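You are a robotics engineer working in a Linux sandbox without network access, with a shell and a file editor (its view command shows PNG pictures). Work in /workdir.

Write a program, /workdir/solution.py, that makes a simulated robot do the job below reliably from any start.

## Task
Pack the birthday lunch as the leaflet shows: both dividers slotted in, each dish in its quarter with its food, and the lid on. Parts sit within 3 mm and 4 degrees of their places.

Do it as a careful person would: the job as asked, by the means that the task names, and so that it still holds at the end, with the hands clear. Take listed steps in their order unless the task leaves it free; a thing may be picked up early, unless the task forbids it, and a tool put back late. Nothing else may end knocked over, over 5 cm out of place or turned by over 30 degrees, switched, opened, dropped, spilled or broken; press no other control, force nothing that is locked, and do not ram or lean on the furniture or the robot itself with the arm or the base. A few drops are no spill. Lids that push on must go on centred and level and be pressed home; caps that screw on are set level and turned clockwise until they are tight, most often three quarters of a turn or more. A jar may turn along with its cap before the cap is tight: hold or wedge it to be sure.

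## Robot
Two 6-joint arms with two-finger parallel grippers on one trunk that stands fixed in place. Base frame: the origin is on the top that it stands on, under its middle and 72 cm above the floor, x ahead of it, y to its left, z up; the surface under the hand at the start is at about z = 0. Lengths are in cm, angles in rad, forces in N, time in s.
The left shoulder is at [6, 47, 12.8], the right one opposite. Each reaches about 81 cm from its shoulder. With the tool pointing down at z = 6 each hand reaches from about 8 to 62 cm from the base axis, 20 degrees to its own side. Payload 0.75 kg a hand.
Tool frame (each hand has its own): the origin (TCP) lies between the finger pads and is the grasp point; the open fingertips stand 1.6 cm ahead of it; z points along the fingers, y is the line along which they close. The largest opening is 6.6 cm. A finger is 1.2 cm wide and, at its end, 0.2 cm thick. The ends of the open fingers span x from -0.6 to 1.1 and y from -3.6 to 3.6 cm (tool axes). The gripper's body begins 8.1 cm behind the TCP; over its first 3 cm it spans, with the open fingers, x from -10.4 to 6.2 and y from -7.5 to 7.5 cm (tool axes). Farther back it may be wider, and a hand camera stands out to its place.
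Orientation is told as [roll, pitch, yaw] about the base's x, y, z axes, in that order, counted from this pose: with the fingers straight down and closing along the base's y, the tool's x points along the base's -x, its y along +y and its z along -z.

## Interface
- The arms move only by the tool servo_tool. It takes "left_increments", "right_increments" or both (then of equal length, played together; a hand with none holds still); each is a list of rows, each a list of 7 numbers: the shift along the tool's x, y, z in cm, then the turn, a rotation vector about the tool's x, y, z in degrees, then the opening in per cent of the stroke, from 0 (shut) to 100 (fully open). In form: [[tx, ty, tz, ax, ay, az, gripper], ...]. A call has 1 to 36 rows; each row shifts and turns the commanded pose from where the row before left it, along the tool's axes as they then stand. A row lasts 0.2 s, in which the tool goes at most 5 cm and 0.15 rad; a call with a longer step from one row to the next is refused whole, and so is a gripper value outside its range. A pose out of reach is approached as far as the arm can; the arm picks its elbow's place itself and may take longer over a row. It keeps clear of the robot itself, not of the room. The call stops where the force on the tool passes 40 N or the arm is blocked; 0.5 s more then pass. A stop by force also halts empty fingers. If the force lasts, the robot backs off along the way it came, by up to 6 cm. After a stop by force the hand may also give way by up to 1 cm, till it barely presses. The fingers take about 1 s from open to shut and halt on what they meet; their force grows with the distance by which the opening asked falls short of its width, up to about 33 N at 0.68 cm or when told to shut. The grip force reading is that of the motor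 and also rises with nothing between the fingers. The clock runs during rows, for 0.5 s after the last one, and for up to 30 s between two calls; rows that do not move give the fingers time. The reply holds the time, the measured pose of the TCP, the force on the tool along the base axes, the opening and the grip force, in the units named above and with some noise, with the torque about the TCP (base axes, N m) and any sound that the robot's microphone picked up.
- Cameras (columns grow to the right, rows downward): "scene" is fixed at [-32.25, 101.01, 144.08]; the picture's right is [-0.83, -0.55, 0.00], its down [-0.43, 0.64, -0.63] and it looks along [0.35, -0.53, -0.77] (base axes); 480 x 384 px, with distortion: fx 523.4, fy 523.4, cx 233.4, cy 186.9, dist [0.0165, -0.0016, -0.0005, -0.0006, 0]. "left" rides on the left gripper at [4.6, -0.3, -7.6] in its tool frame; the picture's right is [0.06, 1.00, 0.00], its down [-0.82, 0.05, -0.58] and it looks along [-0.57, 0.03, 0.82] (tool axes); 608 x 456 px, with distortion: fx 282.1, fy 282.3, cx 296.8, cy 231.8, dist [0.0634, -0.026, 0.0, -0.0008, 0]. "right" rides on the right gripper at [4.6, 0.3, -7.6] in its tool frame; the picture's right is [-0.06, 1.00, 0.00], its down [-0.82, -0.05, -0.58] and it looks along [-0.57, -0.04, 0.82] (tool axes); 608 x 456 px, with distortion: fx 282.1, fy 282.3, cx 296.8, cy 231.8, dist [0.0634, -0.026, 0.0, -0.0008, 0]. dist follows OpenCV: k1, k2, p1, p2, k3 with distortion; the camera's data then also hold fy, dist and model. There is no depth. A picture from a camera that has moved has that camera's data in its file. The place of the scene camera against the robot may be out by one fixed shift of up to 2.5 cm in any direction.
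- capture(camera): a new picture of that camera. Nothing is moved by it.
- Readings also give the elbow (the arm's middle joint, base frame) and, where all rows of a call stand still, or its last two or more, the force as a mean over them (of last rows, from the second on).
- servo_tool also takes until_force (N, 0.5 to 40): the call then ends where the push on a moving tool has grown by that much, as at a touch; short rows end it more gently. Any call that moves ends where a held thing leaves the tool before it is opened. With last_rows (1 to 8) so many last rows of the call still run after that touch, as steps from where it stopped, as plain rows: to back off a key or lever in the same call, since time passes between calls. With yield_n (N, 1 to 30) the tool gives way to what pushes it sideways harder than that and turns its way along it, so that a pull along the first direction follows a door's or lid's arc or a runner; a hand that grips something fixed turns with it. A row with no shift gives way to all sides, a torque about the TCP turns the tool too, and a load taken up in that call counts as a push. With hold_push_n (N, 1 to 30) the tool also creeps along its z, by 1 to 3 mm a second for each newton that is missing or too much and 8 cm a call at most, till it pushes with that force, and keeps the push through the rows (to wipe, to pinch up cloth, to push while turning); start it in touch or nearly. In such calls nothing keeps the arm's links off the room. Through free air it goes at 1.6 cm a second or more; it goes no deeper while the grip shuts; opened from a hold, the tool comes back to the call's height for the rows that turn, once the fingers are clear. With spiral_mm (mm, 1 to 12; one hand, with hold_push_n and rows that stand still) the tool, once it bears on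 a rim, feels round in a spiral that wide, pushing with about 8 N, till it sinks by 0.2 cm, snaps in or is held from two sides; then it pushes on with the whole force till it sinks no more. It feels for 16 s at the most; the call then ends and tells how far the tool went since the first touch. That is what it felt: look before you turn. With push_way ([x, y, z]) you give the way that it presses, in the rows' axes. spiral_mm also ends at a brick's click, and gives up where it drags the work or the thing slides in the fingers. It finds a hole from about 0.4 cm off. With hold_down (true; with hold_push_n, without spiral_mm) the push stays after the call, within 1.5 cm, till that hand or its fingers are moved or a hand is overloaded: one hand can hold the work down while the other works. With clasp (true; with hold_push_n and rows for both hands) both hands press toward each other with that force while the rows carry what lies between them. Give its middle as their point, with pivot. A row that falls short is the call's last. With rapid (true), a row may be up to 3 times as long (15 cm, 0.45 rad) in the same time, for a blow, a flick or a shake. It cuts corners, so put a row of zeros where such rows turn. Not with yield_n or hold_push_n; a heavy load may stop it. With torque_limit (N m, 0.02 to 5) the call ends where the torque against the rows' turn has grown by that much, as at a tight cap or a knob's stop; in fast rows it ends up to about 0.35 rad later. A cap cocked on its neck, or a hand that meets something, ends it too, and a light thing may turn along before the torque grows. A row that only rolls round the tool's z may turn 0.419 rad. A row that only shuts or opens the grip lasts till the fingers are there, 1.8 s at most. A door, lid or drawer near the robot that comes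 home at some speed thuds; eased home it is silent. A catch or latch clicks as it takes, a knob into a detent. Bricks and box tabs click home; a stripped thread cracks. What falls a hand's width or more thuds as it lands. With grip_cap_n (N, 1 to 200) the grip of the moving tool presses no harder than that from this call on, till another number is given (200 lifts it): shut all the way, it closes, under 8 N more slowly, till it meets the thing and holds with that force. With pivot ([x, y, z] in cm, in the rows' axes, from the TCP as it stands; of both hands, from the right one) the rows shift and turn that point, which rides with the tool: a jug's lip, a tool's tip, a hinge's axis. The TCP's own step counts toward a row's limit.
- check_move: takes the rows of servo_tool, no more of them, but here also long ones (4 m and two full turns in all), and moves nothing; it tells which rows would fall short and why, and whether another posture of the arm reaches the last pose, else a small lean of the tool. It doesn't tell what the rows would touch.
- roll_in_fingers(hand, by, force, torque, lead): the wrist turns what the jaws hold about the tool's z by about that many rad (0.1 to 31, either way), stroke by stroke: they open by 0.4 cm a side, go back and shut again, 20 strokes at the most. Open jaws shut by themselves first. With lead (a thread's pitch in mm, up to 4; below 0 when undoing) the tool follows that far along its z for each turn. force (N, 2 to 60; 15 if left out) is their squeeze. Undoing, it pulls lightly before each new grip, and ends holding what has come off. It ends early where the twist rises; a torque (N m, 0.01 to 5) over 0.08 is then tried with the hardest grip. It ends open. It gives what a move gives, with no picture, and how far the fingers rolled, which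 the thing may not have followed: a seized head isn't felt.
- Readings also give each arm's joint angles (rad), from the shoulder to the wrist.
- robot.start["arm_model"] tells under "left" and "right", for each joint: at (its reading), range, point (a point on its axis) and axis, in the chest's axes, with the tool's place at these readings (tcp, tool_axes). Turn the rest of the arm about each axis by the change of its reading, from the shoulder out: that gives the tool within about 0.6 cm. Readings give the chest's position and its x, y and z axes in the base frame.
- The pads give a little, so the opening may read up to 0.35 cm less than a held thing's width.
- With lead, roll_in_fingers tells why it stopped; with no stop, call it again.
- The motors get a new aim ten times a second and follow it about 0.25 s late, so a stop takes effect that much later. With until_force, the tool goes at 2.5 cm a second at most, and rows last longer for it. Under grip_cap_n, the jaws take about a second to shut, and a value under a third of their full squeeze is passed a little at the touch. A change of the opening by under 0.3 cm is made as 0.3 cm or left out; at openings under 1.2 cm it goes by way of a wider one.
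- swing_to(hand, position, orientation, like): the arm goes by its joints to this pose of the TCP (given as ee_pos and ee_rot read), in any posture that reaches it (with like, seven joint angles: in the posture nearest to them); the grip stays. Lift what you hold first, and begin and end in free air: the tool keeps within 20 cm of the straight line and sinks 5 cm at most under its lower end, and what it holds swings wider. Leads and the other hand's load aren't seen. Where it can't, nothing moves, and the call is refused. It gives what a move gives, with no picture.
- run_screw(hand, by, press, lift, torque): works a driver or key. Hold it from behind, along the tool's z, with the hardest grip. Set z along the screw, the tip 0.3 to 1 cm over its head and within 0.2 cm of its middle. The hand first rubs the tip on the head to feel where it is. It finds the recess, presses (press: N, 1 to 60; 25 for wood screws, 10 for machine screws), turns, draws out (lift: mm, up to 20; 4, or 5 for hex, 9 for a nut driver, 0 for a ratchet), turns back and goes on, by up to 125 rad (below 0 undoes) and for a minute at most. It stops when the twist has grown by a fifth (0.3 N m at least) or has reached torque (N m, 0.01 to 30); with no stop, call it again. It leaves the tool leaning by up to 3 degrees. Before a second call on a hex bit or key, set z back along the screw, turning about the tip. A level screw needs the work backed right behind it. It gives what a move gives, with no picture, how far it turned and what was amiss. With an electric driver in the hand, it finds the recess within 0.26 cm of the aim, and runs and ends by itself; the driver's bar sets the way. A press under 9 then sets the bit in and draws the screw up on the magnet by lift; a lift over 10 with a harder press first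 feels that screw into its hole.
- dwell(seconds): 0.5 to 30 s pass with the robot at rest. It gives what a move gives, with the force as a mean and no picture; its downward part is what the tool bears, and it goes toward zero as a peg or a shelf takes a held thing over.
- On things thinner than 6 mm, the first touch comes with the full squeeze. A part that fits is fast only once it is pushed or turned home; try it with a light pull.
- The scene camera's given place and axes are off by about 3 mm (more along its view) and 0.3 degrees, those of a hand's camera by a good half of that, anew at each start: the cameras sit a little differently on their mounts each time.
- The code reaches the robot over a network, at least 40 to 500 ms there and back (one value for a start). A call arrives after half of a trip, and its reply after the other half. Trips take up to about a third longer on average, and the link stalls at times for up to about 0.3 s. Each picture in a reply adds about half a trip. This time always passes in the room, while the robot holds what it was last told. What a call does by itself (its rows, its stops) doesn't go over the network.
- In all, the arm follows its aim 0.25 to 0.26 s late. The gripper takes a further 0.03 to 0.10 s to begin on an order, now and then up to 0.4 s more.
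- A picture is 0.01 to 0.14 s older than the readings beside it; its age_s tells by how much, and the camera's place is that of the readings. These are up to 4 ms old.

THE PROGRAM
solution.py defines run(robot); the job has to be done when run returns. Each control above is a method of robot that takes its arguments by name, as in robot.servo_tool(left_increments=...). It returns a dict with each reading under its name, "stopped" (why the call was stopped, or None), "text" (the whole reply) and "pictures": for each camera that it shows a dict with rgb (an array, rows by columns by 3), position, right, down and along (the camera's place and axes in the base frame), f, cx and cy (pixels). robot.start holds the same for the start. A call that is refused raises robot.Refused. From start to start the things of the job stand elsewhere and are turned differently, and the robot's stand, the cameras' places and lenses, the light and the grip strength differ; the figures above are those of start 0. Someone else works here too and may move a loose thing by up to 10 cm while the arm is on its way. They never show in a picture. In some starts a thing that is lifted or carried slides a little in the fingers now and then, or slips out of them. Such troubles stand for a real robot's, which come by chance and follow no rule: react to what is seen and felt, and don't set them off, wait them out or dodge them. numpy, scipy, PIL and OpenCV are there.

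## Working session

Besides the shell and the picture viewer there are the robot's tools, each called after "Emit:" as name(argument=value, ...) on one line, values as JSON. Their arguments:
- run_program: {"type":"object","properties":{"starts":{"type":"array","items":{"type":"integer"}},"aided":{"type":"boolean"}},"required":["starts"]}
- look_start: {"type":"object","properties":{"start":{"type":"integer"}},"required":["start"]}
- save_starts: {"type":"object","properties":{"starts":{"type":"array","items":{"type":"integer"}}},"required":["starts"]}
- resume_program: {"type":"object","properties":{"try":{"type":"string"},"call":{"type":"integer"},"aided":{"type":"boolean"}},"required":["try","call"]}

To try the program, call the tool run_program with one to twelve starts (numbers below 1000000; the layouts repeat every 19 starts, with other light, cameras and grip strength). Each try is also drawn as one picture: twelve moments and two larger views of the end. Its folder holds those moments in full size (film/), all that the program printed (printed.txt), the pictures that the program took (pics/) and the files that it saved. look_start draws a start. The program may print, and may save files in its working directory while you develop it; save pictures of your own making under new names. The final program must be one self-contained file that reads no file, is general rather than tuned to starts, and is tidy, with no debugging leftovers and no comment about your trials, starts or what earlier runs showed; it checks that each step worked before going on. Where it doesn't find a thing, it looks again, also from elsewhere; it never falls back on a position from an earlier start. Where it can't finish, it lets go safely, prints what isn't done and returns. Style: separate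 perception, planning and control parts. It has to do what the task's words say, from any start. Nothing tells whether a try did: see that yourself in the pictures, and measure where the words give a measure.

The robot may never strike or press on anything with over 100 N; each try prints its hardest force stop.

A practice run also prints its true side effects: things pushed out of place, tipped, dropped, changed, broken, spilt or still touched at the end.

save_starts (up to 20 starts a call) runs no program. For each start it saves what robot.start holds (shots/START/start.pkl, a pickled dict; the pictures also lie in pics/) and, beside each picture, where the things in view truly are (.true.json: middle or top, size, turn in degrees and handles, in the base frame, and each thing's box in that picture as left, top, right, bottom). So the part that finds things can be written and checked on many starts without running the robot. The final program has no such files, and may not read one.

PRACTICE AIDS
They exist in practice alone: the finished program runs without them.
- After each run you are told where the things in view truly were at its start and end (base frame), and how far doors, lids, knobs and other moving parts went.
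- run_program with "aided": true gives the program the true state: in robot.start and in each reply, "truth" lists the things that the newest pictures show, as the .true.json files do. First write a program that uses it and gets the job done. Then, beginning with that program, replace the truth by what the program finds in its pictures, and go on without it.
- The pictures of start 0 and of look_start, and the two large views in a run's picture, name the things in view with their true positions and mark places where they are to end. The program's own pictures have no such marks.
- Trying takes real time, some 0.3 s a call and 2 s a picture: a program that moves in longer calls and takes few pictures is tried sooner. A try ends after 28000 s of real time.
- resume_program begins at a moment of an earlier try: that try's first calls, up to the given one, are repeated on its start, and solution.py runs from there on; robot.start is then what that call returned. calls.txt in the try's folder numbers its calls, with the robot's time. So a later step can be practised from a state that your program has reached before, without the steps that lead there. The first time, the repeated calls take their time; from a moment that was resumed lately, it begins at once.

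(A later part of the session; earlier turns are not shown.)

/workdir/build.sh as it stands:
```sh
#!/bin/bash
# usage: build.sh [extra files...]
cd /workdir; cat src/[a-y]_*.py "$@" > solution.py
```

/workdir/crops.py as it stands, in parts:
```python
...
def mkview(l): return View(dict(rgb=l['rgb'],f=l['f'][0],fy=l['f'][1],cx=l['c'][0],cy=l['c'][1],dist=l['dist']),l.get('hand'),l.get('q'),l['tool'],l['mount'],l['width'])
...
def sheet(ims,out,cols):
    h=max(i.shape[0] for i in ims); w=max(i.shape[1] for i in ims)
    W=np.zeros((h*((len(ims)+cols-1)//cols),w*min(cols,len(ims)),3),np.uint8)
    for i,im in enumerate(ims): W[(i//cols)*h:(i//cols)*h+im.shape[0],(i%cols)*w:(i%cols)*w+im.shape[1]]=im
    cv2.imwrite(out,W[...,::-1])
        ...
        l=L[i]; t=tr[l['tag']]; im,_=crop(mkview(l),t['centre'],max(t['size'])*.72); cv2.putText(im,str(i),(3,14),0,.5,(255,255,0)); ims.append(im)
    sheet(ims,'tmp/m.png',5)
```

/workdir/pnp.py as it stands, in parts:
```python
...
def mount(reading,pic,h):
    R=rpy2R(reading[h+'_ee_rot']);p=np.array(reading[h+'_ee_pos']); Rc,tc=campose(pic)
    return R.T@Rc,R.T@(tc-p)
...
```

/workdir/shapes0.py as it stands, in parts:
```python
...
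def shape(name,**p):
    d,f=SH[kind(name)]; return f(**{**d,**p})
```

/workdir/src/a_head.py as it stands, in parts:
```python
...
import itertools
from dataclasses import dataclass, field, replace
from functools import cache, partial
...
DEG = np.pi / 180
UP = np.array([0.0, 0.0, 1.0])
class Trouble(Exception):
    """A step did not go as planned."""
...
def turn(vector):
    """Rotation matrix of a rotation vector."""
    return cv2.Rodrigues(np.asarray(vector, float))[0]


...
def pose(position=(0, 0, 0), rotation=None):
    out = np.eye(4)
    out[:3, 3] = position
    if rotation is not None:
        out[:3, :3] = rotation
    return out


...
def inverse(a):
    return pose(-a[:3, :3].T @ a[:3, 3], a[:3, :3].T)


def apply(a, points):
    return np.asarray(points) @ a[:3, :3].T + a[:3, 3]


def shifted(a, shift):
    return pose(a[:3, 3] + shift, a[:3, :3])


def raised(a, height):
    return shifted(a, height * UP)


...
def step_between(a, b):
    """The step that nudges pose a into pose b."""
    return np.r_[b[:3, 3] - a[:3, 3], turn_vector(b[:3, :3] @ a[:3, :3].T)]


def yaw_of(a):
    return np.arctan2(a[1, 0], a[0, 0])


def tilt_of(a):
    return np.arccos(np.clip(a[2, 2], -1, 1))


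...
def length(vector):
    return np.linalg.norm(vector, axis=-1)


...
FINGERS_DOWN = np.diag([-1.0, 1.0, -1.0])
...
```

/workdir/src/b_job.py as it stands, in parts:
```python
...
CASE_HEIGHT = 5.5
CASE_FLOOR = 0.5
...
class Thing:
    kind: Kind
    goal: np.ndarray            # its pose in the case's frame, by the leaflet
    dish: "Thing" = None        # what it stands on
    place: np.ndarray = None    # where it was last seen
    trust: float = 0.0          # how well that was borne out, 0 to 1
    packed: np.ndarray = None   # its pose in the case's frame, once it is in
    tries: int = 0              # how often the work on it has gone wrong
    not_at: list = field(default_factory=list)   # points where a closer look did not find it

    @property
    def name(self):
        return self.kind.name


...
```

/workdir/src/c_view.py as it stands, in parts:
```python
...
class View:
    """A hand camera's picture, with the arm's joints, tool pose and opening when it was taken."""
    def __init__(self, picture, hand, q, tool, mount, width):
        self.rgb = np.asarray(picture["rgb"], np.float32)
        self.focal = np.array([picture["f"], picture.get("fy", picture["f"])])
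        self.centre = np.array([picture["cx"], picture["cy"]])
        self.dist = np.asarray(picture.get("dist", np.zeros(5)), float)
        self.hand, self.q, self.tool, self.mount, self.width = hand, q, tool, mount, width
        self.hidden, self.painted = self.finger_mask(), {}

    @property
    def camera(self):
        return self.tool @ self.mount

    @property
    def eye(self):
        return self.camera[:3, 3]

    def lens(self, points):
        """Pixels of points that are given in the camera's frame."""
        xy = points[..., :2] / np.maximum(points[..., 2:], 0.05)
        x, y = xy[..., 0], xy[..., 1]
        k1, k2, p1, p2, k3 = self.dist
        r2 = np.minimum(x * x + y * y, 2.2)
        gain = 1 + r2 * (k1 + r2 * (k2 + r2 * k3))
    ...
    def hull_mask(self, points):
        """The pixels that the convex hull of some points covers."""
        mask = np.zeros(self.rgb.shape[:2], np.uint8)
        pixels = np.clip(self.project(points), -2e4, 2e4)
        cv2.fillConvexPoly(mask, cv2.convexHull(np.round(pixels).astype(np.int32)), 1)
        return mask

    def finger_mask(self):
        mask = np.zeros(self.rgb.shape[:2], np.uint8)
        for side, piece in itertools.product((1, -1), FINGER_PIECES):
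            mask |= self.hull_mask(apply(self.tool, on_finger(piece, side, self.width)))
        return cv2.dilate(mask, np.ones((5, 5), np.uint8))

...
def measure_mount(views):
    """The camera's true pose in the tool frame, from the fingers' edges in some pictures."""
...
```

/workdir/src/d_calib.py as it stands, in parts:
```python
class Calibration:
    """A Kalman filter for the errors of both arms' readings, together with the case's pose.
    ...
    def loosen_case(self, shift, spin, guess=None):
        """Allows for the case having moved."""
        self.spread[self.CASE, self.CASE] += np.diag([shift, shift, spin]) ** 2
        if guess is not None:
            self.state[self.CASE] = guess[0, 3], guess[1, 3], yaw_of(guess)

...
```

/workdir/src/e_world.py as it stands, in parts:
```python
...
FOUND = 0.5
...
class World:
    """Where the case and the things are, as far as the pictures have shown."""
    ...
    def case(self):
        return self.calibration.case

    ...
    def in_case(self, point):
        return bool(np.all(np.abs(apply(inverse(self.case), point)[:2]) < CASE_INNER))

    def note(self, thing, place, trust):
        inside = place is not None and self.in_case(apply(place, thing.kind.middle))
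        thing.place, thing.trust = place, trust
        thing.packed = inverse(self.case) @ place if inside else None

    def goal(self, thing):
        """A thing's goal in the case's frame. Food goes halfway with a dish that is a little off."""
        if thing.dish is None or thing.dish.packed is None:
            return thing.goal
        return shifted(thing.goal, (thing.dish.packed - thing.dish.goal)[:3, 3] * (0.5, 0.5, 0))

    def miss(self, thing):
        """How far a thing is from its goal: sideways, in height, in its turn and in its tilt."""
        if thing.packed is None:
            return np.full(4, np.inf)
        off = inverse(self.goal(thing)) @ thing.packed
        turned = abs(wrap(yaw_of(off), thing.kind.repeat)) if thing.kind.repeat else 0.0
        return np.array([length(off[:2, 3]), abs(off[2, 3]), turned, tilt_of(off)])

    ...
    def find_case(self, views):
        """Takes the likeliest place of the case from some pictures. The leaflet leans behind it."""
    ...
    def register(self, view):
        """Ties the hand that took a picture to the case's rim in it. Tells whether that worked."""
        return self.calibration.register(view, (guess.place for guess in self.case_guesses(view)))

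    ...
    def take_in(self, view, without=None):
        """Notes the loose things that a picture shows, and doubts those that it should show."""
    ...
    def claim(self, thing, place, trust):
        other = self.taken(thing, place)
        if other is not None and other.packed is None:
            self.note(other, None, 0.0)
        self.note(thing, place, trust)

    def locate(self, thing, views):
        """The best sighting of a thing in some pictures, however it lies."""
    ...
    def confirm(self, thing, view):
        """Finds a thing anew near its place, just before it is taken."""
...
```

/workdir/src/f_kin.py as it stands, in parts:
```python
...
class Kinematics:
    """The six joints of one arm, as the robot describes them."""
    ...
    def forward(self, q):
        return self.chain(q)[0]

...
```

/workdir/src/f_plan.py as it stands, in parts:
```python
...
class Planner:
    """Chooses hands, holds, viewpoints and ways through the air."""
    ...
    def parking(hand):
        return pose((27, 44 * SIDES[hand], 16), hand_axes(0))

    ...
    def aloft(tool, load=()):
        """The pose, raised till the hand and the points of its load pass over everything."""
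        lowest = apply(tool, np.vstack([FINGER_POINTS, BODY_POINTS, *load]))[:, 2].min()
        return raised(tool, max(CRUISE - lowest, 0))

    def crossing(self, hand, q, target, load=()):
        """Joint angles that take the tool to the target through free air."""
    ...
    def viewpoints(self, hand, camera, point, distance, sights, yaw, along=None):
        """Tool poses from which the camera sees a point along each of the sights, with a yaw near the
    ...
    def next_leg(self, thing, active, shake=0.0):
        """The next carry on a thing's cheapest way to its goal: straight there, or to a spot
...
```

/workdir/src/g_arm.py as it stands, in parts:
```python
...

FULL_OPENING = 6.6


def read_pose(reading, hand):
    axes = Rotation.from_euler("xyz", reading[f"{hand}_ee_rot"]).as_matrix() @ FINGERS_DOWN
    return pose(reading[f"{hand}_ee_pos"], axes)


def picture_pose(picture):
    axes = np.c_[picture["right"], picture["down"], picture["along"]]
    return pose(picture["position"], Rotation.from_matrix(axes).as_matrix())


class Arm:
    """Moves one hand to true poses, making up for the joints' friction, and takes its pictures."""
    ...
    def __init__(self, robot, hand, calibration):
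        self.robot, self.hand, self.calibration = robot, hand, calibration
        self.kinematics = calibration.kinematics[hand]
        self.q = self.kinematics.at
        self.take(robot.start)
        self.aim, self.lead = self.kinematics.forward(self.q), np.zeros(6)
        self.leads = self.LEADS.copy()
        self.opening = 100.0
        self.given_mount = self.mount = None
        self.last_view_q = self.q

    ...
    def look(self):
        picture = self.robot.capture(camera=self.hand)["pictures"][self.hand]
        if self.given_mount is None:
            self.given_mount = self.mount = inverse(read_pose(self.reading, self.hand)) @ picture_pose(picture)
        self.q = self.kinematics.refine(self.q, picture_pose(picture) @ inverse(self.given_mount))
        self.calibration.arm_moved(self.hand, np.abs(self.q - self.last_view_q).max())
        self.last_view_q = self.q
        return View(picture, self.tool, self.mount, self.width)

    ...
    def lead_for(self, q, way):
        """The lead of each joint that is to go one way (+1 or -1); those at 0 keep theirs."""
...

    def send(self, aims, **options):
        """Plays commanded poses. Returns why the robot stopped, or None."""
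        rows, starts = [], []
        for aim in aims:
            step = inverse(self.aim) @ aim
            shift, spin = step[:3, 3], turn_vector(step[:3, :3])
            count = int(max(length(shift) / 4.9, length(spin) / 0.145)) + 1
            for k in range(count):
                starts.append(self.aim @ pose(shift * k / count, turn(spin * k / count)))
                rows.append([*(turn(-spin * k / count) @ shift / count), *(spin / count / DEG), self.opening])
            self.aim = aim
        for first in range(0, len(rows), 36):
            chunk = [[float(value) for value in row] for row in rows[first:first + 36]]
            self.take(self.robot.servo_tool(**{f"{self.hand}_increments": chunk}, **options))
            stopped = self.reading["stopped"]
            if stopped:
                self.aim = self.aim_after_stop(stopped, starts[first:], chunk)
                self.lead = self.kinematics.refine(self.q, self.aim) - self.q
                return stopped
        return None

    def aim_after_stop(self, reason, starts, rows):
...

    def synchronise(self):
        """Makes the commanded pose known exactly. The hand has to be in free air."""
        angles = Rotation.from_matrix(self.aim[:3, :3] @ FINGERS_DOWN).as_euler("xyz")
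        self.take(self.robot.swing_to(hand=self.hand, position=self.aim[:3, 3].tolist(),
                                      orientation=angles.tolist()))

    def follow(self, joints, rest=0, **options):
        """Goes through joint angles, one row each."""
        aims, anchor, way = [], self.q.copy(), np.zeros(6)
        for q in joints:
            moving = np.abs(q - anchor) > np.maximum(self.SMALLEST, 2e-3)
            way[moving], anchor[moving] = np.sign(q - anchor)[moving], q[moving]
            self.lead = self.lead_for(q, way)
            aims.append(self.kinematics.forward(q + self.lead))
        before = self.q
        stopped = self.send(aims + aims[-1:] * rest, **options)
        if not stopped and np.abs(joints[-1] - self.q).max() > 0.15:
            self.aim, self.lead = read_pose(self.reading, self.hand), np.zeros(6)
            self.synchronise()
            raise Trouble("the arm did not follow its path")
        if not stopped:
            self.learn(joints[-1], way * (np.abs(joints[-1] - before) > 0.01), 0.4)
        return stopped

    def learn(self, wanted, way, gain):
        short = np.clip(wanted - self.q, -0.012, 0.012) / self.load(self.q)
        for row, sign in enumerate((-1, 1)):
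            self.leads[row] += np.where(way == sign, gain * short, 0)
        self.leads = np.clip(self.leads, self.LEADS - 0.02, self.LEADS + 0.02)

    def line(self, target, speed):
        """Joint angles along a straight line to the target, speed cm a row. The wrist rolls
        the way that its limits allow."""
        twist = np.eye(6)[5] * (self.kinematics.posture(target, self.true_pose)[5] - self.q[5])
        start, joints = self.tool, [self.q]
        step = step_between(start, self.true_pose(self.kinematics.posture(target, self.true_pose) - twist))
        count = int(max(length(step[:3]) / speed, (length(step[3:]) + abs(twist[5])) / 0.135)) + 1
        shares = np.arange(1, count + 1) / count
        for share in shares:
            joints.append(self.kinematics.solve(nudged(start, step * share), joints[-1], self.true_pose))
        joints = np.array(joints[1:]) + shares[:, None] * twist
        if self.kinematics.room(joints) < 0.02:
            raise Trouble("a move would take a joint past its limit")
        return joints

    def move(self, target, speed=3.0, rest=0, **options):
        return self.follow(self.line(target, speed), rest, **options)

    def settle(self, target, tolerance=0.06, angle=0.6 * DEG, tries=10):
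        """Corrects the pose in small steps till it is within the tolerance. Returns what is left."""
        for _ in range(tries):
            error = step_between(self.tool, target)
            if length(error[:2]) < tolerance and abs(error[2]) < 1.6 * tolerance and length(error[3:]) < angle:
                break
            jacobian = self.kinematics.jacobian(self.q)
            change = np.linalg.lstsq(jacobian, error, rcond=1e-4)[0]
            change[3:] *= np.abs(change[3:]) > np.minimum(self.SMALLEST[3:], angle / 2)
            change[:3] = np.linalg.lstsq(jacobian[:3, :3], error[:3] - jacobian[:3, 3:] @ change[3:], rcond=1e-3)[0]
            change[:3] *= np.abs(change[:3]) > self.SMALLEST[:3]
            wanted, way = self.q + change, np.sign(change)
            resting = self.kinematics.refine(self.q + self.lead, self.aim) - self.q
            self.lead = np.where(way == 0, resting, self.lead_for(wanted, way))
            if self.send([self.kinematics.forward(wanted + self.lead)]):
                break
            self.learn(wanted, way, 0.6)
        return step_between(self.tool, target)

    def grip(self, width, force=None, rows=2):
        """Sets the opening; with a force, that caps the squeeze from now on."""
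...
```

```bash
cd /workdir && python3 - <<'EOF'
p='/workdir/src/g_arm.py'; s=open(p).read()
s=s.replace("FULL_OPENING = 6.6\n\n\n","")
s=s.replace("return View(picture, self.tool, self.mount, self.width)","return View(picture, self.hand, self.q, self.tool, self.mount, self.width)")
a=s.index("    def synchronise("); b=s.index("    def learn(")
s=s[:a]+'''    def synchronise(self):
        """Makes the commanded pose known exactly. The hand has to be in free air."""
        angles = Rotation.from_matrix(self.aim[:3, :3] @ FINGERS_DOWN).as_euler("xyz")
        with suppress(self.robot.Refused):
            self.take(self.robot.swing_to(hand=self.hand, position=self.aim[:3, 3].tolist(),
                                          orientation=angles.tolist()))
            self.in_step = True

    def follow(self, joints, rest=0, **options):
        """Goes through joint angles, one row each. Tells whether a touch that was felt for ended it."""
        aims, anchor, way = [], self.q.copy(), np.zeros(6)
        for q in joints:
            moving = np.abs(q - anchor) > np.maximum(self.SMALLEST, 2e-3)
            way[moving], anchor[moving] = np.sign(q - anchor)[moving], q[moving]
            self.lead = self.lead_for(q, way)
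            aims.append(self.kinematics.forward(q + self.lead))
        before = self.q
        stopped = self.send(aims + aims[-1:] * rest, **options)
        if stopped and "until_force" in options and "row's line" in stopped:
            return True
        if stopped:
            raise Trouble(f"the {self.hand} arm stopped: {stopped}")
        if np.abs(joints[-1] - self.q).max() > 0.15:
            self.aim, self.lead, self.in_step = read_pose(self.reading, self.hand), np.zeros(6), False
            raise Trouble(f"the {self.hand} arm did not follow its path")
        if "until_force" not in options:
            self.learn(joints[-1], way * (np.abs(joints[-1] - before) > 0.01), 0.4)
        return False

'''+s[b:]
a=s.index("    def line("); b=s.index("    def settle(")
s=s[:a]+'''    def move(self, target, speed=3.0, rest=0, **options):
        return self.follow(self.kinematics.line(self.q, target, speed, self.true_pose), rest, **options)

'''+s[b:]
s=s.replace('''            if self.send([self.kinematics.forward(wanted + self.lead)]):
                break
''','''            stopped = self.send([self.kinematics.forward(wanted + self.lead)])
            if stopped:
                raise Trouble(f"the {self.hand} arm stopped: {stopped}")
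''')
s=s.replace('''                self.aim = self.aim_after_stop(stopped, starts[first:], chunk)
''','''                self.aim, self.in_step = self.aim_after_stop(stopped, starts[first:], chunk), False
''')
s=s.replace("        self.leads = self.LEADS.copy()\n","        self.leads, self.in_step = self.LEADS.copy(), False\n")
open(p,'w').write(s)
p='/workdir/src/a_head.py'; s=open(p).read()
s=s.replace("from dataclasses","from contextlib import suppress\nfrom dataclasses")
open(p,'w').write(s)
EOF
cat > src/h_pack.py <<'EOF'
MOST_TRIES = 7
# How far a thing may be from its goal: sideways, in height, in its turn and in its tilt.
AIMED_FOR = np.array([0.16, 0.3, 2.2 * DEG, 4 * DEG])
ALLOWED = np.array([0.27, 0.3, 3.6 * DEG, 4 * DEG])


class Packer:
    """Does the job, thing by thing."""

    def __init__(self, robot):
        chest = np.array(robot.start["chest position"])
        calibration = Calibration({hand: Kinematics(robot.start["arm_model"][hand], chest) for hand in SIDES})
        self.world = World(calibration)
        self.planner = Planner(self.world)
        self.arms = {hand: Arm(robot, hand, calibration) for hand in SIDES}
        self.arm = self.arms["right"]
        self.load = self.held = None   # the thing in the working hand, and its pose in the tool frame

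    # ---- getting about

    def use(self, hand):
        """Makes one arm the working one, and parks the other."""
        if hand != self.arm.hand:
            self.travel(self.planner.parking(self.arm.hand))
            self.arm = self.arms[hand]

    def load_points(self):
        return [apply(self.held, self.load.kind.box)] if self.load else []

    def rise(self):
        above = self.planner.aloft(self.arm.tool, self.load_points())
        if above[2, 3] > self.arm.tool[2, 3] + 0.3:
            self.arm.move(above, 1.5 if self.load else 2.5)
        if not self.arm.in_step and not self.load:
            self.arm.synchronise()

    def travel(self, target):
        """Takes the hand over everything to a pose, or to above it if it is low."""
        self.rise()
        load = self.load_points()
        self.arm.follow(self.planner.crossing(self.arm.hand, self.arm.q, self.planner.aloft(target, load), load), 1)

    # ---- looking

    def pictures(self, hand, point, distance, sights=ONE_SIGHT, yaw=None, along=None):
        """Pictures of a point, from a hand if it can see it, else from the other."""
        def plan(arm):
            facing = yaw_of(arm.tool @ pose(rotation=FINGERS_DOWN)) if yaw is None else yaw
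            tools, cost = self.planner.viewpoints(arm.hand, arm.camera, point, distance, sights, facing, along)
            return cost + 4 * (arm.hand != hand), arm.hand, tools

        cost, hand, tools = min(map(plan, self.arms.values()), key=lambda option: option[0])
        if not np.isfinite(cost):
            raise Trouble("no hand can look at a place")
        self.use(hand)
        self.arm.open()
        views = []
        for tool in tools:
            self.travel(tool)
            views.append(self.arm.look())
        return views

    def get_bearings(self):
        """Looks over the table, and measures each arm's errors against the case."""
        views = []
        for hand, side in SIDES.items():
            own = [self.pictures(hand, np.array([x, y * side, 2]), 33, yaw=0)[0] for x, y in LOOKOUTS[:3]]
            self.arm.mount = measure_mount(own)
            for view in own:
                view.mount, view.hidden = self.arm.mount, None
                view.mount, view.hidden = self.arm.mount, view.finger_mask()
            views += own
        self.world.find_case(views)
        for hand in reversed(SIDES):
            self.gauge(hand, ((-20, 21), (-75, 20), (20, 16)))
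        for view in views:
            view.tool = self.world.calibration.tool(view.hand, view.q)
            self.world.take_in(view)

    def gauge(self, hand, standpoints):
        """Measures an arm against the case's rim from some standpoints (yaw, distance)."""
        for attempt in range(3):
            results = [self.world.register(self.pictures(hand, apply(self.world.case, CASE_HEIGHT * UP), distance,
                                                         yaw=(yaw + 25 * attempt) * DEG * SIDES[hand])[0])
                       for yaw, distance in standpoints]
            if 2 * sum(results) > len(results):
                return
            self.world.find_case([self.pictures(hand, np.array([27, y, 2]), 36, yaw=0)[0] for y in (12, -12)])
        raise Trouble("the case was not found")

    def search(self, thing):
        """Looks over the table for a thing, nearest first to where it was last seen."""
        last = np.zeros(3) if thing.last_seen is None else thing.last_seen
        points = [np.array([x, y * side, 2]) for x, y in LOOKOUTS for side in SIDES.values()]
        points.sort(key=lambda point: length(point - last))
        for point in ([] if thing.last_seen is None else [last]) + points:
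            with suppress(Trouble):
                views = self.pictures("left" if point[1] > 0 else "right", point, 28, yaw=0.8 * np.sin(2 * thing.tries))
                self.world.take_in(views[0], thing)
                sighting = self.world.locate(thing, views)
                if sighting:
                    return self.world.claim(thing, sighting.place, sighting.score)
        thing.not_at.clear()
        raise Trouble(f"the {thing.name} was not found")

    def examine(self, thing, hand):
        """Finds out just how a thing lies."""
        kind, place = thing.kind, self.world.place(thing)
        middle = apply(place, kind.middle)
        views = self.pictures(hand, middle, max(15, 11 + kind.radius), STEREO_SIGHTS,
                              2.4 * thing.tries if thing.tries else None, yaw_of(place) if kind.radius > 5 else None)
        if thing.packed is not None and not any([self.world.register(view) for view in views]):
            self.gauge(self.arm.hand, ((0, 21),))
            raise Trouble("the case's rim did not show")
        sighting = self.world.locate(thing, views)
        if sighting is None:
            thing.not_at += [middle] * (thing.tries > 1)
            self.world.note(thing, None, 0.0)
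            raise Trouble(f"the {thing.name} is not where it was seen")
        self.world.claim(thing, sighting.place, sighting.score)
        self.world.take_in(views[0], thing)
        if length(apply(sighting.place, kind.middle) - middle) > 3:
            raise Trouble(f"the {thing.name} lies elsewhere than it was seen")

    def look_at_load(self, over_case):
        """Measures how the load sits in the hand and, over the case, how the hand is placed."""
        view = self.arm.look()
        held, score = seen_in_hand(self.load.kind, view, self.held)
        if score > 0.3:
            self.held = held
        view.hidden |= cv2.dilate(view.hull_mask(apply(view.tool @ self.held, self.load.kind.box)), np.ones((9, 9)))
        return not over_case or self.world.register(view)

    # ---- taking and letting go

    def take(self, thing, leg):
        arm, opening = self.arm, self.planner.opening(thing, self.world.place(thing), leg)
        self.travel(self.world.place(thing) @ leg.hold)
        view = arm.look()
        if thing.packed is not None:
            self.world.register(view)
        self.world.confirm(thing, view)
        place = self.world.place(thing)
        target = place @ leg.hold
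        arm.grip(opening)
        above = raised(target, max(apply(place, thing.kind.box)[:, 2].max() + 1.0 - apply(target, PAD)[2], 0))
        self.travel(target)
        arm.move(above, 2.0)
        arm.settle(above, 0.08, 0.8 * DEG)
        arm.move(target, 0.6)
        arm.settle(target, 0.08, 0.8 * DEG, 3)
        self.release_opening = opening
        arm.grip(0, thing.kind.squeeze)
        if abs(arm.width - leg.width + 0.1) > 0.45:
            raise Trouble(f"the fingers closed on {arm.width} cm instead of the {thing.name}")
        self.load, self.held = thing, gripped(inverse(arm.tool) @ place, leg.hold)
        self.world.note(thing, None, 0.0)
        self.rise()

    def let_go(self, opening):
        thing, place = self.load, self.arm.tool @ self.held
        self.arm.grip(opening)
        self.load = None
        self.world.note(thing, place, FOUND)
        self.rise()

    def bring(self, place, speed=1.0, **options):
        """Moves the load in a straight line to a pose."""
        return self.arm.move(place @ inverse(self.held), speed, **options)

    def steady(self, place, tolerance=0.05, angle=0.5 * DEG, tries=8):
        return self.arm.settle(place @ inverse(self.held), tolerance, angle, tries)

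    def set_down(self, leg):
        def end():
            return self.world.case @ leg.end if leg.to_goal else leg.end

        self.travel(end() @ inverse(self.held))
        if not self.look_at_load(leg.to_goal):
            raise Trouble("the case's rim did not show")
        self.travel(end() @ inverse(self.held))
        if leg.to_goal and self.load.kind.seat == "slot":
            self.slot_in(leg.end)
        else:
            if leg.to_goal:
                self.steady(raised(end(), CRUISE - end()[2, 3]), 0.1, 1 * DEG, 3)
                self.bring(raised(end(), 2.2), 1.5)
                self.look_at_load(True)
            self.bring(raised(end(), 0.5), 1.2)
            self.steady(raised(end(), 0.5), 0.05 if leg.to_goal else 0.15)
            self.bring(raised(end(), 0.08), 0.25)
        self.let_go(self.planner.opening(self.load, end(), replace(leg, hold=inverse(self.held))))

    def slot_in(self, goal):
        """Dips one end of a divider into the case, slides that to the wall, levels it and lowers it."""
        half = self.load.kind.solids[0].half[0]
        end = np.sign(self.held[0, 0])
        corner = np.array([end * half, 0, 0])

        def dipped(rise, outward, height):
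            tipped = pose(corner + (end * outward, 0, height - CASE_FLOOR), turn((0, end * rise / (2 * half), 0)))
            return self.world.case @ goal @ tipped @ pose(-corner)

        self.bring(dipped(1.4, -0.28, 6.0))
        self.steady(dipped(1.4, -0.28, 6.0))
        self.look_at_load(True)
        self.bring(dipped(1.4, -0.28, 4.9), 0.5)
        self.steady(dipped(1.4, -0.28, 4.9), 0.04, 0.3 * DEG)
        self.bring(dipped(1.4, 0.08, 4.9), 0.15)
        self.bring(dipped(0.7, 0.08, 4.9), 0.2)
        self.bring(dipped(0.0, 0.08, 4.9), 0.2)
        self.bring(dipped(0.0, 0.0, 4.6), 0.2)
        self.bring(dipped(0.0, 0.0, CASE_FLOOR - 0.2), 0.4, until_force=12)
        self.world.calibration.loosen_case(0.1, 0.01)

    # ---- the job

    def is_home(self, thing):
        return np.all(self.world.miss(thing) < (AIMED_FOR if thing.carries < 3 else ALLOWED))

    def pack(self, thing):
        """Works on a thing till it is seen to be at its goal. Tells whether it is."""
        while thing.tries + thing.carries // 3 < MOST_TRIES:
            try:
                if thing.place is None:
                    self.search(thing)
                self.examine(thing, self.hand_for(thing))
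                if self.is_home(thing):
                    return True
                leg = self.planner.next_leg(thing, self.arm.hand, 0.7 * thing.tries)
                if leg.hand != self.arm.hand:
                    self.examine(thing, leg.hand)
                    leg = self.planner.next_leg(thing, self.arm.hand, 0.7 * thing.tries)
                    self.use(leg.hand)
                self.take(thing, leg)
                thing.carries += leg.to_goal
                self.set_down(leg)
            except Trouble as trouble:
                print(f"{thing.name}: {trouble}")
                thing.tries += 1
                self.recover()
        return False

    def hand_for(self, thing):
        with suppress(Trouble):
            if thing.packed is None:
                return self.planner.next_leg(thing, self.arm.hand).hand
        return self.arm.hand

    def recover(self):
        """Frees the hand after a trouble."""
        if self.load:
            self.let_go(self.arm.width + 0.8)
        elif self.arm.opening == 0:
            self.arm.grip(self.release_opening)
        self.rise()

    def work(self):
        self.get_bearings()
        for thing in self.world.things:
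            if not self.pack(thing):
                print(f"Not done: the {thing.name} and what comes after it.")
                break
        self.travel(self.planner.parking(self.arm.hand))


def gripped(held, hold):
    """A thing's pose in the tool frame once the closing fingers have centred and squared it."""
    wanted = inverse(hold)
    squared = Rotation.align_vectors([(0, 1, 0)], [held[:3, :3] @ hold[:3, 1]])[0].as_matrix()
    held = pose(PAD, squared) @ pose(-PAD) @ held
    return shifted(held, (0, wanted[1, 3] - (held @ hold @ wanted)[1, 3], 0))


def run(robot):
    Packer(robot).work()
EOF
python3 - <<'EOF'
p='/workdir/src/h_pack.py'; s=open(p).read()
s=s.replace('''    wanted = inverse(hold)
    squared''','''    squared''').replace("    return shifted(held, (0, wanted[1, 3] - (held @ hold @ wanted)[1, 3], 0))","    return shifted(held, (0, -apply(held @ hold, PAD)[1], 0))")
s=s.replace("                view.mount, view.hidden = self.arm.mount, None\n                view.mount, view.hidden = self.arm.mount, view.finger_mask()\n","                view.remount(self.arm.mount)\n")
open(p,'w').write(s)
p='/workdir/src/c_view.py'; s=open(p).read()
s=s.replace('''        self.hand, self.q, self.tool, self.mount, self.width = hand, q, tool, mount, width
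        self.hidden, self.painted = self.finger_mask(), {}
''','''        self.hand, self.q, self.tool, self.width, self.painted = hand, q, tool, width, {}
        self.remount(mount)

    def remount(self, mount):
        """Sets the camera's pose in the tool frame."""
        self.mount = mount
        self.hidden = self.finger_mask()
''')
open(p,'w').write(s)
p='/workdir/src/b_job.py'; s=open(p).read()
s=s.replace("    tries: int = 0 ","    last_seen: np.ndarray = None   # the point where its middle last was\n    carries: int = 0            # how often it has been carried to its goal\n    tries: int = 0 ")
open(p,'w').write(s)
p='/workdir/src/e_world.py'; s=open(p).read()
s=s.replace('''        inside = place is not None and self.in_case(apply(place, thing.kind.middle))
        thing.place, thing.trust = place, trust
        thing.packed = inverse(self.case) @ place if inside else None
''','''        thing.place, thing.trust, thing.packed = place, trust, None
        if place is not None:
            thing.last_seen = apply(place, thing.kind.middle)
            thing.packed = inverse(self.case) @ place if self.in_case(thing.last_seen) else None
''')
open(p,'w').write(s)
p='/workdir/src/g_arm.py'; s=open(p).read()
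s=s.replace('''    @property
    def width(self):''','''    @property
    def camera(self):
        """The camera's place in the tool frame."""
        return self.mount[:3, 3]

    @property
    def width(self):''')
s=s.replace('''        self.given_mount = self.mount = None
''','''        self.given_mount = self.mount = inverse(read_pose(robot.start, hand)) @ picture_pose(robot.start["pictures"][hand])
''').replace('''        if self.given_mount is None:
            self.given_mount = self.mount = inverse(read_pose(self.reading, self.hand)) @ picture_pose(picture)
''','')
s=s.rstrip('\n')+'''

    def open(self):
        """Opens the fingers fully in the course of the next move."""
        self.opening = 100.0


'''
open(p,'w').write(s)
EOF
cat > dev.py <<'EOF'


# ---------------- development wrapper
import pickle,time,traceback
np.set_printoptions(precision=2,suppress=True,linewidth=200)
NAMES={'long divider':'long divider','short divider':'short divider','blue dish':'blue oblong dish','green dish':'green oblong dish','white dish':'white round dish','pink dish':'pink round dish','salmon':'grilled salmon piece','omelette':'omelette slice','pumpkin':'simmered pumpkin piece','rice':'moulded rice','lid':'lacquer lid'}
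LOG=[]; EV=open('events.txt','w')
class Proxy:
    def __init__(s,robot): s.r=robot; s.start=robot.start; s.Refused=robot.Refused; s.n=0; s.f=open('texts.txt','w'); s.truth=None; s.t=0
    def __getattr__(s,name):
        def call(**k):
            out=getattr(s.r,name)(**k); s.n+=1; s.t=out.get('time',s.t)
            if out.get('truth'): s.truth=out['truth']
            lines=[l for l in out['text'].split('\n') if not l.startswith(('left_','right_','chest','time'))]
            h='left' if 'left_increments' in k or k.get('hand')=='left' or k.get('camera')=='left' else 'right'
            s.f.write(f"{s.n} {name} {h} t={out.get('time')} pos={out.get(h+'_ee_pos')} F={out.get(h+'_ft_force')} w={out.get(h+'_grip_width')} ff={out.get(h+'_finger_force')} | {' '.join(lines)[:400]}\n"); s.f.flush()
            return out
        return call
def ev(*a): print(PX.n,*a,file=EV,flush=True)
def ps(T): return 'None' if T is None else f"({T[0,3]:.2f} {T[1,3]:.2f} {T[2,3]:.2f} y{yaw_of(T)/DEG:.1f} t{tilt_of(T)/DEG:.1f})"
def tru(thing,near):
    c=[t for t in PX.truth or [] if t['name']==NAMES[thing.name]]
    if not c or near is None: return ''
    t=min(c,key=lambda t:length(np.array(t['centre'])-near[:3,3])); return f"true({t['centre'][0]} {t['centre'][1]} {t['foot_top_z'][0]} y{t['yaw']} t{t['tilt']})"
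def wrapm(cls,name,after):
    f=getattr(cls,name)
    def g(self,*a,**k):
        r=f(self,*a,**k); after(self,r,*a,**k); return r
    setattr(cls,name,g)
def _look(self,v):
    LOG.append(dict(n=PX.n,hand=v.hand,q=v.q,f=v.focal,c=v.centre,dist=v.dist,width=v.width,view=v,truth=PX.truth,case=PK.world.case.copy(),load=PK.load and PK.load.name,held=PK.held,
      things=[(t.name,t.place,t.packed,t.trust) for t in PK.world.things]))
    if len(LOG)>14: _strip(LOG[-15])
def _strip(l):
    v=l.pop('view',None)
    if v is not None: l.update(tool=v.tool.copy(),mount=v.mount.copy())
wrapm(Arm,'look',_look)
wrapm(World,'register',lambda s,r,v:ev('  rim',r,ps(s.case)) if not r or VERBOSE else None)
wrapm(World,'locate',lambda s,r,t,vs:ev('locate',t.name,vs[0].hand[0],r and f"{r.score:.2f}/{r.seen:.2f} {ps(r.place)} {tru(t,r.place)}"))
wrapm(World,'confirm',lambda s,r,t,v:ev('  confirm',ps(t.place)) if VERBOSE else None)
wrapm(Packer,'is_home',lambda s,r,t:t.packed is not None and ev('  home',r,s.world.miss(t)*[1,1,57.3,57.3],ps(t.packed)))
wrapm(Packer,'take',lambda s,r,t,l:ev('  took',l.hand[0],'goal' if l.to_goal else 'relay',f"cost {l.cost:.1f} pitch {np.degrees(np.arccos(min(1,-l.hold[2,2]))):.0f} open {s.release_opening:.2f} w {s.arm.width}"))
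_sih=seen_in_hand
def seen_in_hand(kind,view,held,*a,**k):
    h,sc=_sih(kind,view,held,*a,**k); m=pose(kind.middle); ev('  inhand',f'{sc:.2f}',step_between(held@m,h@m)*[1,1,1,57.3,57.3,57.3],tru(PK.load,view.tool@h),ps(view.tool@h) if PX.truth else ''); return h,sc
_print=print
def print(*a,**k):
    _print(*a,**k)
    if 'file' not in k: ev('!!',*a)
VERBOSE=False
def main(pk): pk.work()
def run(robot):
    global PX,PK
    PX=Proxy(robot); PK=Packer(PX)
    try: main(PK)
    except Exception: _print(traceback.format_exc()[-900:]); ev(traceback.format_exc())
    finally:
        for l in LOG: _strip(l)
        pickle.dump(LOG,open('log.pkl','wb')); _print('calls',PX.n,'t',PX.t)
EOF
cat > x1.py <<'EOF'
VERBOSE=True
def main(pk):
    pk.get_bearings()
    for t in pk.world.things: ev(t.name,ps(t.place),f'{t.trust:.2f}')
    for t in pk.world.things[:2]:
        pk.examine(t,pk.hand_for(t)); leg=pk.planner.next_leg(t,pk.arm.hand); pk.use(leg.hand); pk.take(t,leg); pk.set_down(leg); ev('end',ps(t.packed))
        pk.pictures(pk.arm.hand,apply(pk.world.case,(0,0,3)),20,STEREO_SIGHTS)
    pk.world.things[0].packed=pk.world.things[0].goal; pk.world.things[1].packed=pk.world.things[1].goal
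    for t in pk.world.things[2:-1]:
        t.tries=4; t.tries=0
        try:
            for i in range(2):
                if t.place is None: pk.search(t)
                pk.examine(t,pk.hand_for(t)); leg=pk.planner.next_leg(t,pk.arm.hand); pk.use(leg.hand); pk.take(t,leg); pk.set_down(leg)
                if leg.to_goal: break
            pk.examine(t,pk.arm.hand); pk.is_home(t)
        except Trouble as e: print(t.name,e); pk.recover()
EOF
./build.sh dev.py x1.py && python3 -c "import solution" && rm -f events.txt; python3 - <<'EOF'
import pickle,numpy as np
st=pickle.load(open('/workdir/shots/0/start.pkl','rb')); print(st['pictures']['left'].keys(), st['pictures']['left']['position'])
EOF
```

```text
dict_keys(['position', 'right', 'down', 'along', 'f', 'cx', 'cy', 'fy', 'dist', 'model', 'age_s', 'rgb']) [25.99 17.26 34.31]
```

Emit:
run_program(starts=[19], aided=true)

```text
start 19: the program ran to its end; ended at 132 s after 81 calls; force stops 0; side effects: shokado short is still touched; picture: runs/011_start19/film.png
truly, at the start (base frame, cm): lacquer lunch case middle [27.2, -3.6, 2.8], turned -88.0 degrees; long divider middle [29.5, -20.0, 2.8], turned 0.0 degrees; short divider middle [29.5, -24.4, 2.8], turned 0.0 degrees; blue oblong dish middle [44.2, 35.3, 1.8], turned -102.0 degrees; green oblong dish middle [41.6, 23.1, 1.8], turned -102.0 degrees; white round dish middle [35.4, 33.1, 2.2], turned -102.0 degrees; pink round dish middle [32.8, 20.8, 2.2], turned -102.0 degrees; grilled salmon piece middle [25.5, 39.8, 1.8], turned -102.0 degrees; omelette slice middle [22.4, 39.8, 2.0], turned 169.0 degrees; omelette slice middle [19.3, 25.5, 2.0], turned 138.0 degrees; simmered pumpkin piece middle [32.0, 41.5, 2.3], turned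 -102.0 degrees; moulded rice middle [26.6, 31.4, 2.4], turned -156.0 degrees; lacquer lid middle [30.5, -38.5, 1.5], turned 0.0 degrees; cypress serving board middle [33.0, 29.5, 0.4], turned -102.0 degrees; birthday lunch leaflet middle [56.2, -1.8, 13.3], turned -92.0 degrees; divider stand middle [29.5, -22.2, 1.0], turned 0.0 degrees
truly, at the end (base frame, cm): lacquer lunch case middle [27.2, -3.7, 2.8], turned -88.0 degrees; long divider middle [27.3, -3.6, 2.6], turned -88.0 degrees; short divider middle [27.8, -3.6, 8.9], turned 2.0 degrees; blue oblong dish middle [44.2, 35.3, 1.8], turned -102.0 degrees; green oblong dish middle [41.6, 23.1, 1.8], turned -102.0 degrees; white round dish middle [35.4, 33.1, 2.2], turned -102.0 degrees; pink round dish middle [32.8, 20.8, 2.2], turned -102.0 degrees; grilled salmon piece middle [25.5, 39.8, 1.8], turned -102.0 degrees; omelette slice middle [22.4, 39.8, 2.0], turned 169.0 degrees; omelette slice middle [19.3, 25.5, 2.0], turned 138.0 degrees; simmered pumpkin piece middle [32.0, 41.5, 2.3], turned -102.0 degrees; moulded rice middle [26.6, 31.4, 2.4], turned -156.0 degrees; lacquer lid middle [30.5, -38.5, 1.5], turned 0.0 degrees; divider stand middle [29.5, -22.2, 1.0], turned 0.0 degrees; cypress serving board middle [33.0, 29.5, 0.4], turned -102.0 degrees; birthday lunch leaflet middle [56.2, -1.8, 13.3], turned -92.0 degrees
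Traceback (most recent call last):
  File "solution.py", line 1777, in run
    try: main(PK)
         ~~~~^^^^
  File "solution.py", line 1787, in main
    pk.examine(t,pk.hand_for(t)); leg=pk.planner.next_leg(t,pk.arm.hand); pk.use(leg.hand); pk.take(t,leg); pk.set_down(leg); ev('end',ps(t.packed))
                                                                                                            ~~~~~~~~~~~^^^^^
  File "solution.py", line 1627, in set_down
    raise Trouble("the case's rim did not show")
<run_path>.Trouble: the case's rim did not show

calls 81 t 131.8
```

```bash
cd /workdir && cat > show.py <<'EOF'
import sys,cv2,numpy as np,glob
d=glob.glob(f'runs/*{sys.argv[1]}')[-1]; ims=[]; sc=float(sys.argv[3]) if len(sys.argv)>3 else .75
for n in eval(sys.argv[2]):
    f=glob.glob(f'{d}/pics/{n:03d}_*.png')[0]; im=cv2.resize(cv2.rotate(cv2.imread(f),cv2.ROTATE_180),None,fx=sc,fy=sc,interpolation=cv2.INTER_AREA if sc<1 else cv2.INTER_CUBIC); cv2.putText(im,str(n),(3,16),0,.6,(0,255,255),2); ims.append(im)
c=min(len(ims),int(1500//ims[0].shape[1])); ims+=[ims[0]*0]*(-len(ims)%c)
cv2.imwrite('tmp/m.png',np.vstack([np.hstack(ims[i:i+c]) for i in range(0,len(ims),c)]))
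EOF
cat runs/011_start19/events.txt | head -50; sed -n '33,62p' runs/011_start19/texts.txt | cut -c1-200; ls runs/011_start19/pics | grep png | tr '\n' ' '; wc -l solution.py
```

```text
18   rim True (27.80 -3.66 0.00 y-89.5 t0.0)
20   rim True (27.85 -3.67 0.00 y-89.4 t0.0)
22   rim True (27.83 -3.65 0.00 y-88.9 t0.0)
25   rim True (27.22 -3.49 0.00 y-87.8 t0.0)
28   rim True (27.31 -3.57 0.00 y-87.6 t0.0)
31   rim True (27.36 -3.65 0.00 y-87.2 t0.0)
31 long divider (29.84 -20.13 0.85 y1.1 t0.5) 0.87
31 short divider (29.50 -24.38 0.74 y1.1 t0.4) 0.64
31 pink dish (32.72 20.27 0.12 y-1.9 t2.6) 0.84
31 white dish (35.16 33.17 1.09 y2.0 t2.0) 0.94
31 green dish (41.49 23.56 0.08 y78.0 t1.6) 0.70
31 blue dish (43.87 35.41 0.53 y79.3 t1.0) 0.88
31 omelette (18.90 25.45 0.61 y140.2 t0.2) 0.91
31 omelette (21.86 39.68 0.51 y-9.4 t0.5) 0.60
31 salmon (24.99 39.69 0.61 y78.5 t0.4) 0.87
31 rice (26.26 31.26 0.89 y60.6 t0.4) 0.89
31 pumpkin None 0.00
31 lid (30.78 -38.55 -0.02 y0.9 t0.9) 0.69
36 locate long divider r 0.71/0.98 (29.74 -20.01 0.72 y1.0 t0.1) true(29.5 -20.0 0.8 y0.0 t0)
38   confirm (29.54 -20.00 0.73 y1.0 t0.2)
46   took r goal cost 0.5 pitch 0 open 2.10 w 0.4
48   inhand 0.68 [ 0.06 -0.01  0.01  0.26 -1.    0.12] true(27.4 -3.8 6.9 y-88.0 t0) (27.52 -3.73 6.91 y-87.4 t0.7)
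48   rim True (27.38 -3.64 0.00 y-87.2 t0.0)
51   inhand 0.64 [ 0.01  0.   -0.    0.09  0.   -0.01] true(27.3 -3.6 6.1 y-88.0 t3) (27.43 -3.47 6.58 y-87.0 t3.6)
51   rim True (27.49 -3.61 0.00 y-87.0 t0.0)
61 end (-0.11 -0.05 0.58 y0.2 t0.0)
69 locate short divider r 0.57/0.96 (29.85 -24.32 0.48 y1.2 t0.1) true(29.5 -24.4 0.8 y0.0 t0)
71   confirm (29.42 -24.37 0.51 y1.3 t0.5)
79   took r goal cost 0.7 pitch 0 open 2.10 w 0.43
81   inhand 0.86 [-0.07 -0.04 -0.05 -0.14 -1.03 -0.08] true(27.8 -3.6 6.9 y2.0 t0) (27.63 -3.55 6.70 y2.9 t1.1)
81   rim False (27.49 -3.61 0.00 y-87.0 t0.0)
81 Traceback (most recent call last):
  File "solution.py", line 1777, in run
    try: main(PK)
         ~~~~^^^^
  File "solution.py", line 1787, in main
    pk.examine(t,pk.hand_for(t)); leg=pk.planner.next_leg(t,pk.arm.hand); pk.use(leg.hand); pk.take(t,leg); pk.set_down(leg); ev('end',ps(t.packed))
                                                                                                            ~~~~~~~~~~~^^^^^
  File "solution.py", line 1627, in set_down
    raise Trouble("the case's rim did not show")
<run_path>.Trouble: the case's rim did not show

33 servo_tool right t=68.6 pos=[25.9, -16.0, 15.92] F=[-1.2, -2.7, -0.9] w=6.6 ff=0.1 | right joints allow a turn about the tool's z of: [3.491, -2.443]
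34 capture right t=None pos=None F=None w=None ff=None | taken
35 servo_tool right t=70.4 pos=[34.18, -20.6, 15.67] F=[-2.8, -2.7, -0.2] w=6.6 ff=0.1 | right joints allow a turn about the tool's z of: [3.665, -2.269]
36 capture right t=None pos=None F=None w=None ff=None | taken
37 servo_tool right t=76.4 pos=[31.01, -20.29, 8.51] F=[-0.4, -0.2, 2.1] w=6.6 ff=0.0 | right joints allow a turn about the tool's z of: [5.236, -0.698]
38 capture right t=None pos=None F=None w=None ff=None | taken
39 servo_tool right t=78.5 pos=[30.95, -20.32, 8.39] F=[0.9, -0.5, 1.1] w=2.11 ff=0.0 | right joints allow a turn about the tool's z of: [5.236, -0.698]
40 servo_tool right t=79.5 pos=[30.81, -20.29, 8.35] F=[2.9, 1.5, -0.8] w=2.11 ff=0.1 | right joints allow a turn about the tool's z of: [5.236, -0.698]
41 servo_tool right t=80.4 pos=[30.76, -20.32, 6.95] F=[-0.3, -0.9, 1.2] w=2.11 ff=0.0 | right joints allow a turn about the tool's z of: [5.236, -0.698]
42 servo_tool right t=81.3 pos=[30.72, -20.33, 6.78] F=[0.7, 0.2, 1.2] w=2.11 ff=0.0 | right joints allow a turn about the tool's z of: [5.236, -0.698]
43 servo_tool right t=82.8 pos=[30.79, -20.27, 4.43] F=[0.3, 0.4, 1.7] w=2.11 ff=0.0 | right joints allow a turn about the tool's z of: [5.236, -0.698]
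44 servo_tool right t=83.7 pos=[30.76, -20.31, 4.38] F=[2.9, 1.0, -0.7] w=2.11 ff=0.0 | right joints allow a turn about the tool's z of: [5.236, -0.698]
45 servo_tool right t=85.2 pos=[30.75, -20.32, 4.4] F=[1.7, 1.6, -0.7] w=0.4 ff=28.9 | right joints allow a turn about the tool's z of: [5.236, -0.698]
46 servo_tool right t=86.8 pos=[30.76, -20.28, 10.54] F=[-0.9, 0.6, -2.1] w=0.4 ff=28.9 | right joints allow a turn about the tool's z of: [5.236, -0.698]
47 servo_tool right t=90.2 pos=[27.62, -5.37, 10.6] F=[-1.5, -3.7, 0.6] w=0.4 ff=29.3 | right joints allow a turn about the tool's z of: [3.491, -2.443]
48 capture right t=None pos=None F=None w=None ff=None | taken
49 servo_tool right t=91.6 pos=[27.65, -5.21, 10.51] F=[-1.1, -2.8, -2.0] w=0.4 ff=29.1 | right joints allow a turn about the tool's z of: [3.491, -2.443]
50 servo_tool right t=92.5 pos=[27.6, -5.28, 10.22] F=[1.3, 3.3, -0.2] w=0.4 ff=29.1 | right joints allow a turn about the tool's z of: [3.491, -2.443]
51 capture right t=None pos=None F=None w=None ff=None | taken
52 servo_tool right t=94.1 pos=[27.56, -5.27, 9.06] F=[-0.4, 0.5, 0.3] w=0.4 ff=29.3 | right joints allow a turn about the tool's z of: [3.491, -2.443]
53 servo_tool right t=95.0 pos=[27.59, -5.26, 9.1] F=[0.0, 1.1, -1.7] w=0.4 ff=28.4 | right joints allow a turn about the tool's z of: [3.491, -2.443]
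54 servo_tool right t=96.2 pos=[27.53, -5.48, 9.25] F=[1.7, 5.0, 0.4] w=0.4 ff=29.5 | right joints allow a turn about the tool's z of: [3.491, -2.443]
55 servo_tool right t=97.5 pos=[27.62, -5.42, 8.93] F=[-1.4, -2.2, 0.2] w=0.4 ff=28.9 | right joints allow a turn about the tool's z of: [3.491, -2.443]
56 servo_tool right t=98.8 pos=[27.53, -5.31, 8.59] F=[-1.7, -0.5, 0.8] w=0.4 ff=28.4 | right joints allow a turn about the tool's z of: [3.491, -2.443]
57 servo_tool right t=99.9 pos=[27.54, -5.26, 8.22] F=[-1.6, -2.3, 1.6] w=0.4 ff=29.1 | right joints allow a turn about the tool's z of: [3.491, -2.443]
58 servo_tool right t=103.3 pos=[27.53, -5.17, 4.23] F=[0.2, 3.3, 1.0] w=0.4 ff=28.4 | right joints allow a turn about the tool's z of: [3.491, -2.443] stopped in row 11 (right hand): the force on the
59 servo_tool right t=104.8 pos=[27.52, -5.28, 4.22] F=[0.5, 1.2, -0.4] w=2.08 ff=0.1 | right joints allow a turn about the tool's z of: [3.491, -2.443]
60 servo_tool right t=105.9 pos=[27.6, -5.29, 9.22] F=[0.0, 0.7, -1.5] w=2.08 ff=0.1 | right joints allow a turn about the tool's z of: [3.491, -2.443]
61 swing_to right t=106.8 pos=[27.72, -5.06, 9.32] F=[1.9, 2.8, 0.9] w=2.08 ff=0.0 | 
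62 servo_tool right t=108.2 pos=[23.83, -1.13, 13.93] F=[-2.2, -4.8, -1.4] w=6.6 ff=0.0 | right joints allow a turn about the tool's z of: [3.316, -2.618]
000_left.png 000_right.png 000_scene.png 006_left.png 008_left.png 010_left.png 014_right.png 016_right.png 019_right.png 021_right.png 024_right.png 026_right.png 030_left.png 034_left.png 038_left.png 042_right.png 045_right.png 048_right.png 060_right.png 063_right.png 077_right.png 080_right.png 082_right.png 084_right.png 087_right.png 098_right.png 1798 solution.py
```

```bash
cd /workdir && cat > rl.py <<'EOF'
from t_spot import *
def rundir(tag): return sorted(glob.glob(f'/workdir/runs/*{tag}'))[-1]
def load(tag):
    d=rundir(tag); L=pickle.load(open(d+'/log.pkl','rb')); fs=sorted((f for f in glob.glob(d+'/pics/*.png') if '/000_' not in f),key=lambda f:int(f.split('/')[-1].split('_')[0]))
    for l,f in zip(L,fs[len(fs)-len(L):]): l['file']=f
    return {l['n']:l for l in L}
def view(l):
    return mkview({**l,'rgb':cv2.imread(l['file'])[...,::-1]})
def ps(T): return 'None' if T is None else f"({T[0,3]:.2f} {T[1,3]:.2f} {T[2,3]:.2f} y{yaw_of(T)/DEG:.1f} t{tilt_of(T)/DEG:.1f})"
def show(ims,sc=.75,out='tmp/m.png'):
    ims=[cv2.resize(np.ascontiguousarray(i[::-1,::-1]).astype(np.uint8),None,fx=sc,fy=sc,interpolation=cv2.INTER_AREA if sc<1 else cv2.INTER_CUBIC) for i in ims]
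    sheet(ims,out,max(1,int(1500//ims[0].shape[1])))
def dots(im,px,col,r=1):
    for p in px: cv2.circle(im,(int(p[0]*8),int(p[1]*8)),int(8*r),col,-1,16,3)
if __name__=='__main__':
    L=load(sys.argv[1]); show([view(L[n]).rgb for n in eval(sys.argv[2])],float(sys.argv[3]) if len(sys.argv)>3 else .75)
EOF
rm show.py; python3 rl.py 011_start19 "[34,48,63,66,71,81]" .8; head -30 runs/011_start19/calls.txt | cut -c1-150
```

```text
1 0.9 s swing_to
2 3.6 s servo_tool
3 4.5 s swing_to
4 6.4 s servo_tool
5 6.5 s capture
6 8.4 s servo_tool
7 8.6 s capture
8 10.8 s servo_tool
9 11.0 s capture
10 13.0 s servo_tool
11 15.5 s servo_tool
12 15.7 s capture
13 17.7 s servo_tool
14 17.9 s capture
15 20.1 s servo_tool
16 20.3 s capture
17 23.6 s servo_tool
18 23.8 s capture
19 27.4 s servo_tool
20 27.6 s capture
21 31.7 s servo_tool
22 31.9 s capture
23 34.7 s servo_tool
24 37.8 s servo_tool
25 38.0 s capture
26 46.2 s servo_tool
27 47.9 s servo_tool
28 48.1 s capture
29 56.5 s servo_tool
30 58.0 s servo_toolTraceback (most recent call last):
  File "/workdir/rl.py", line 16, in <module>
    L=load(sys.argv[1]); show([view(L[n]).rgb for n in eval(sys.argv[2])],float(sys.argv[3]) if len(sys.argv)>3 else .75)
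                                    ~^^^
KeyError: 66
```

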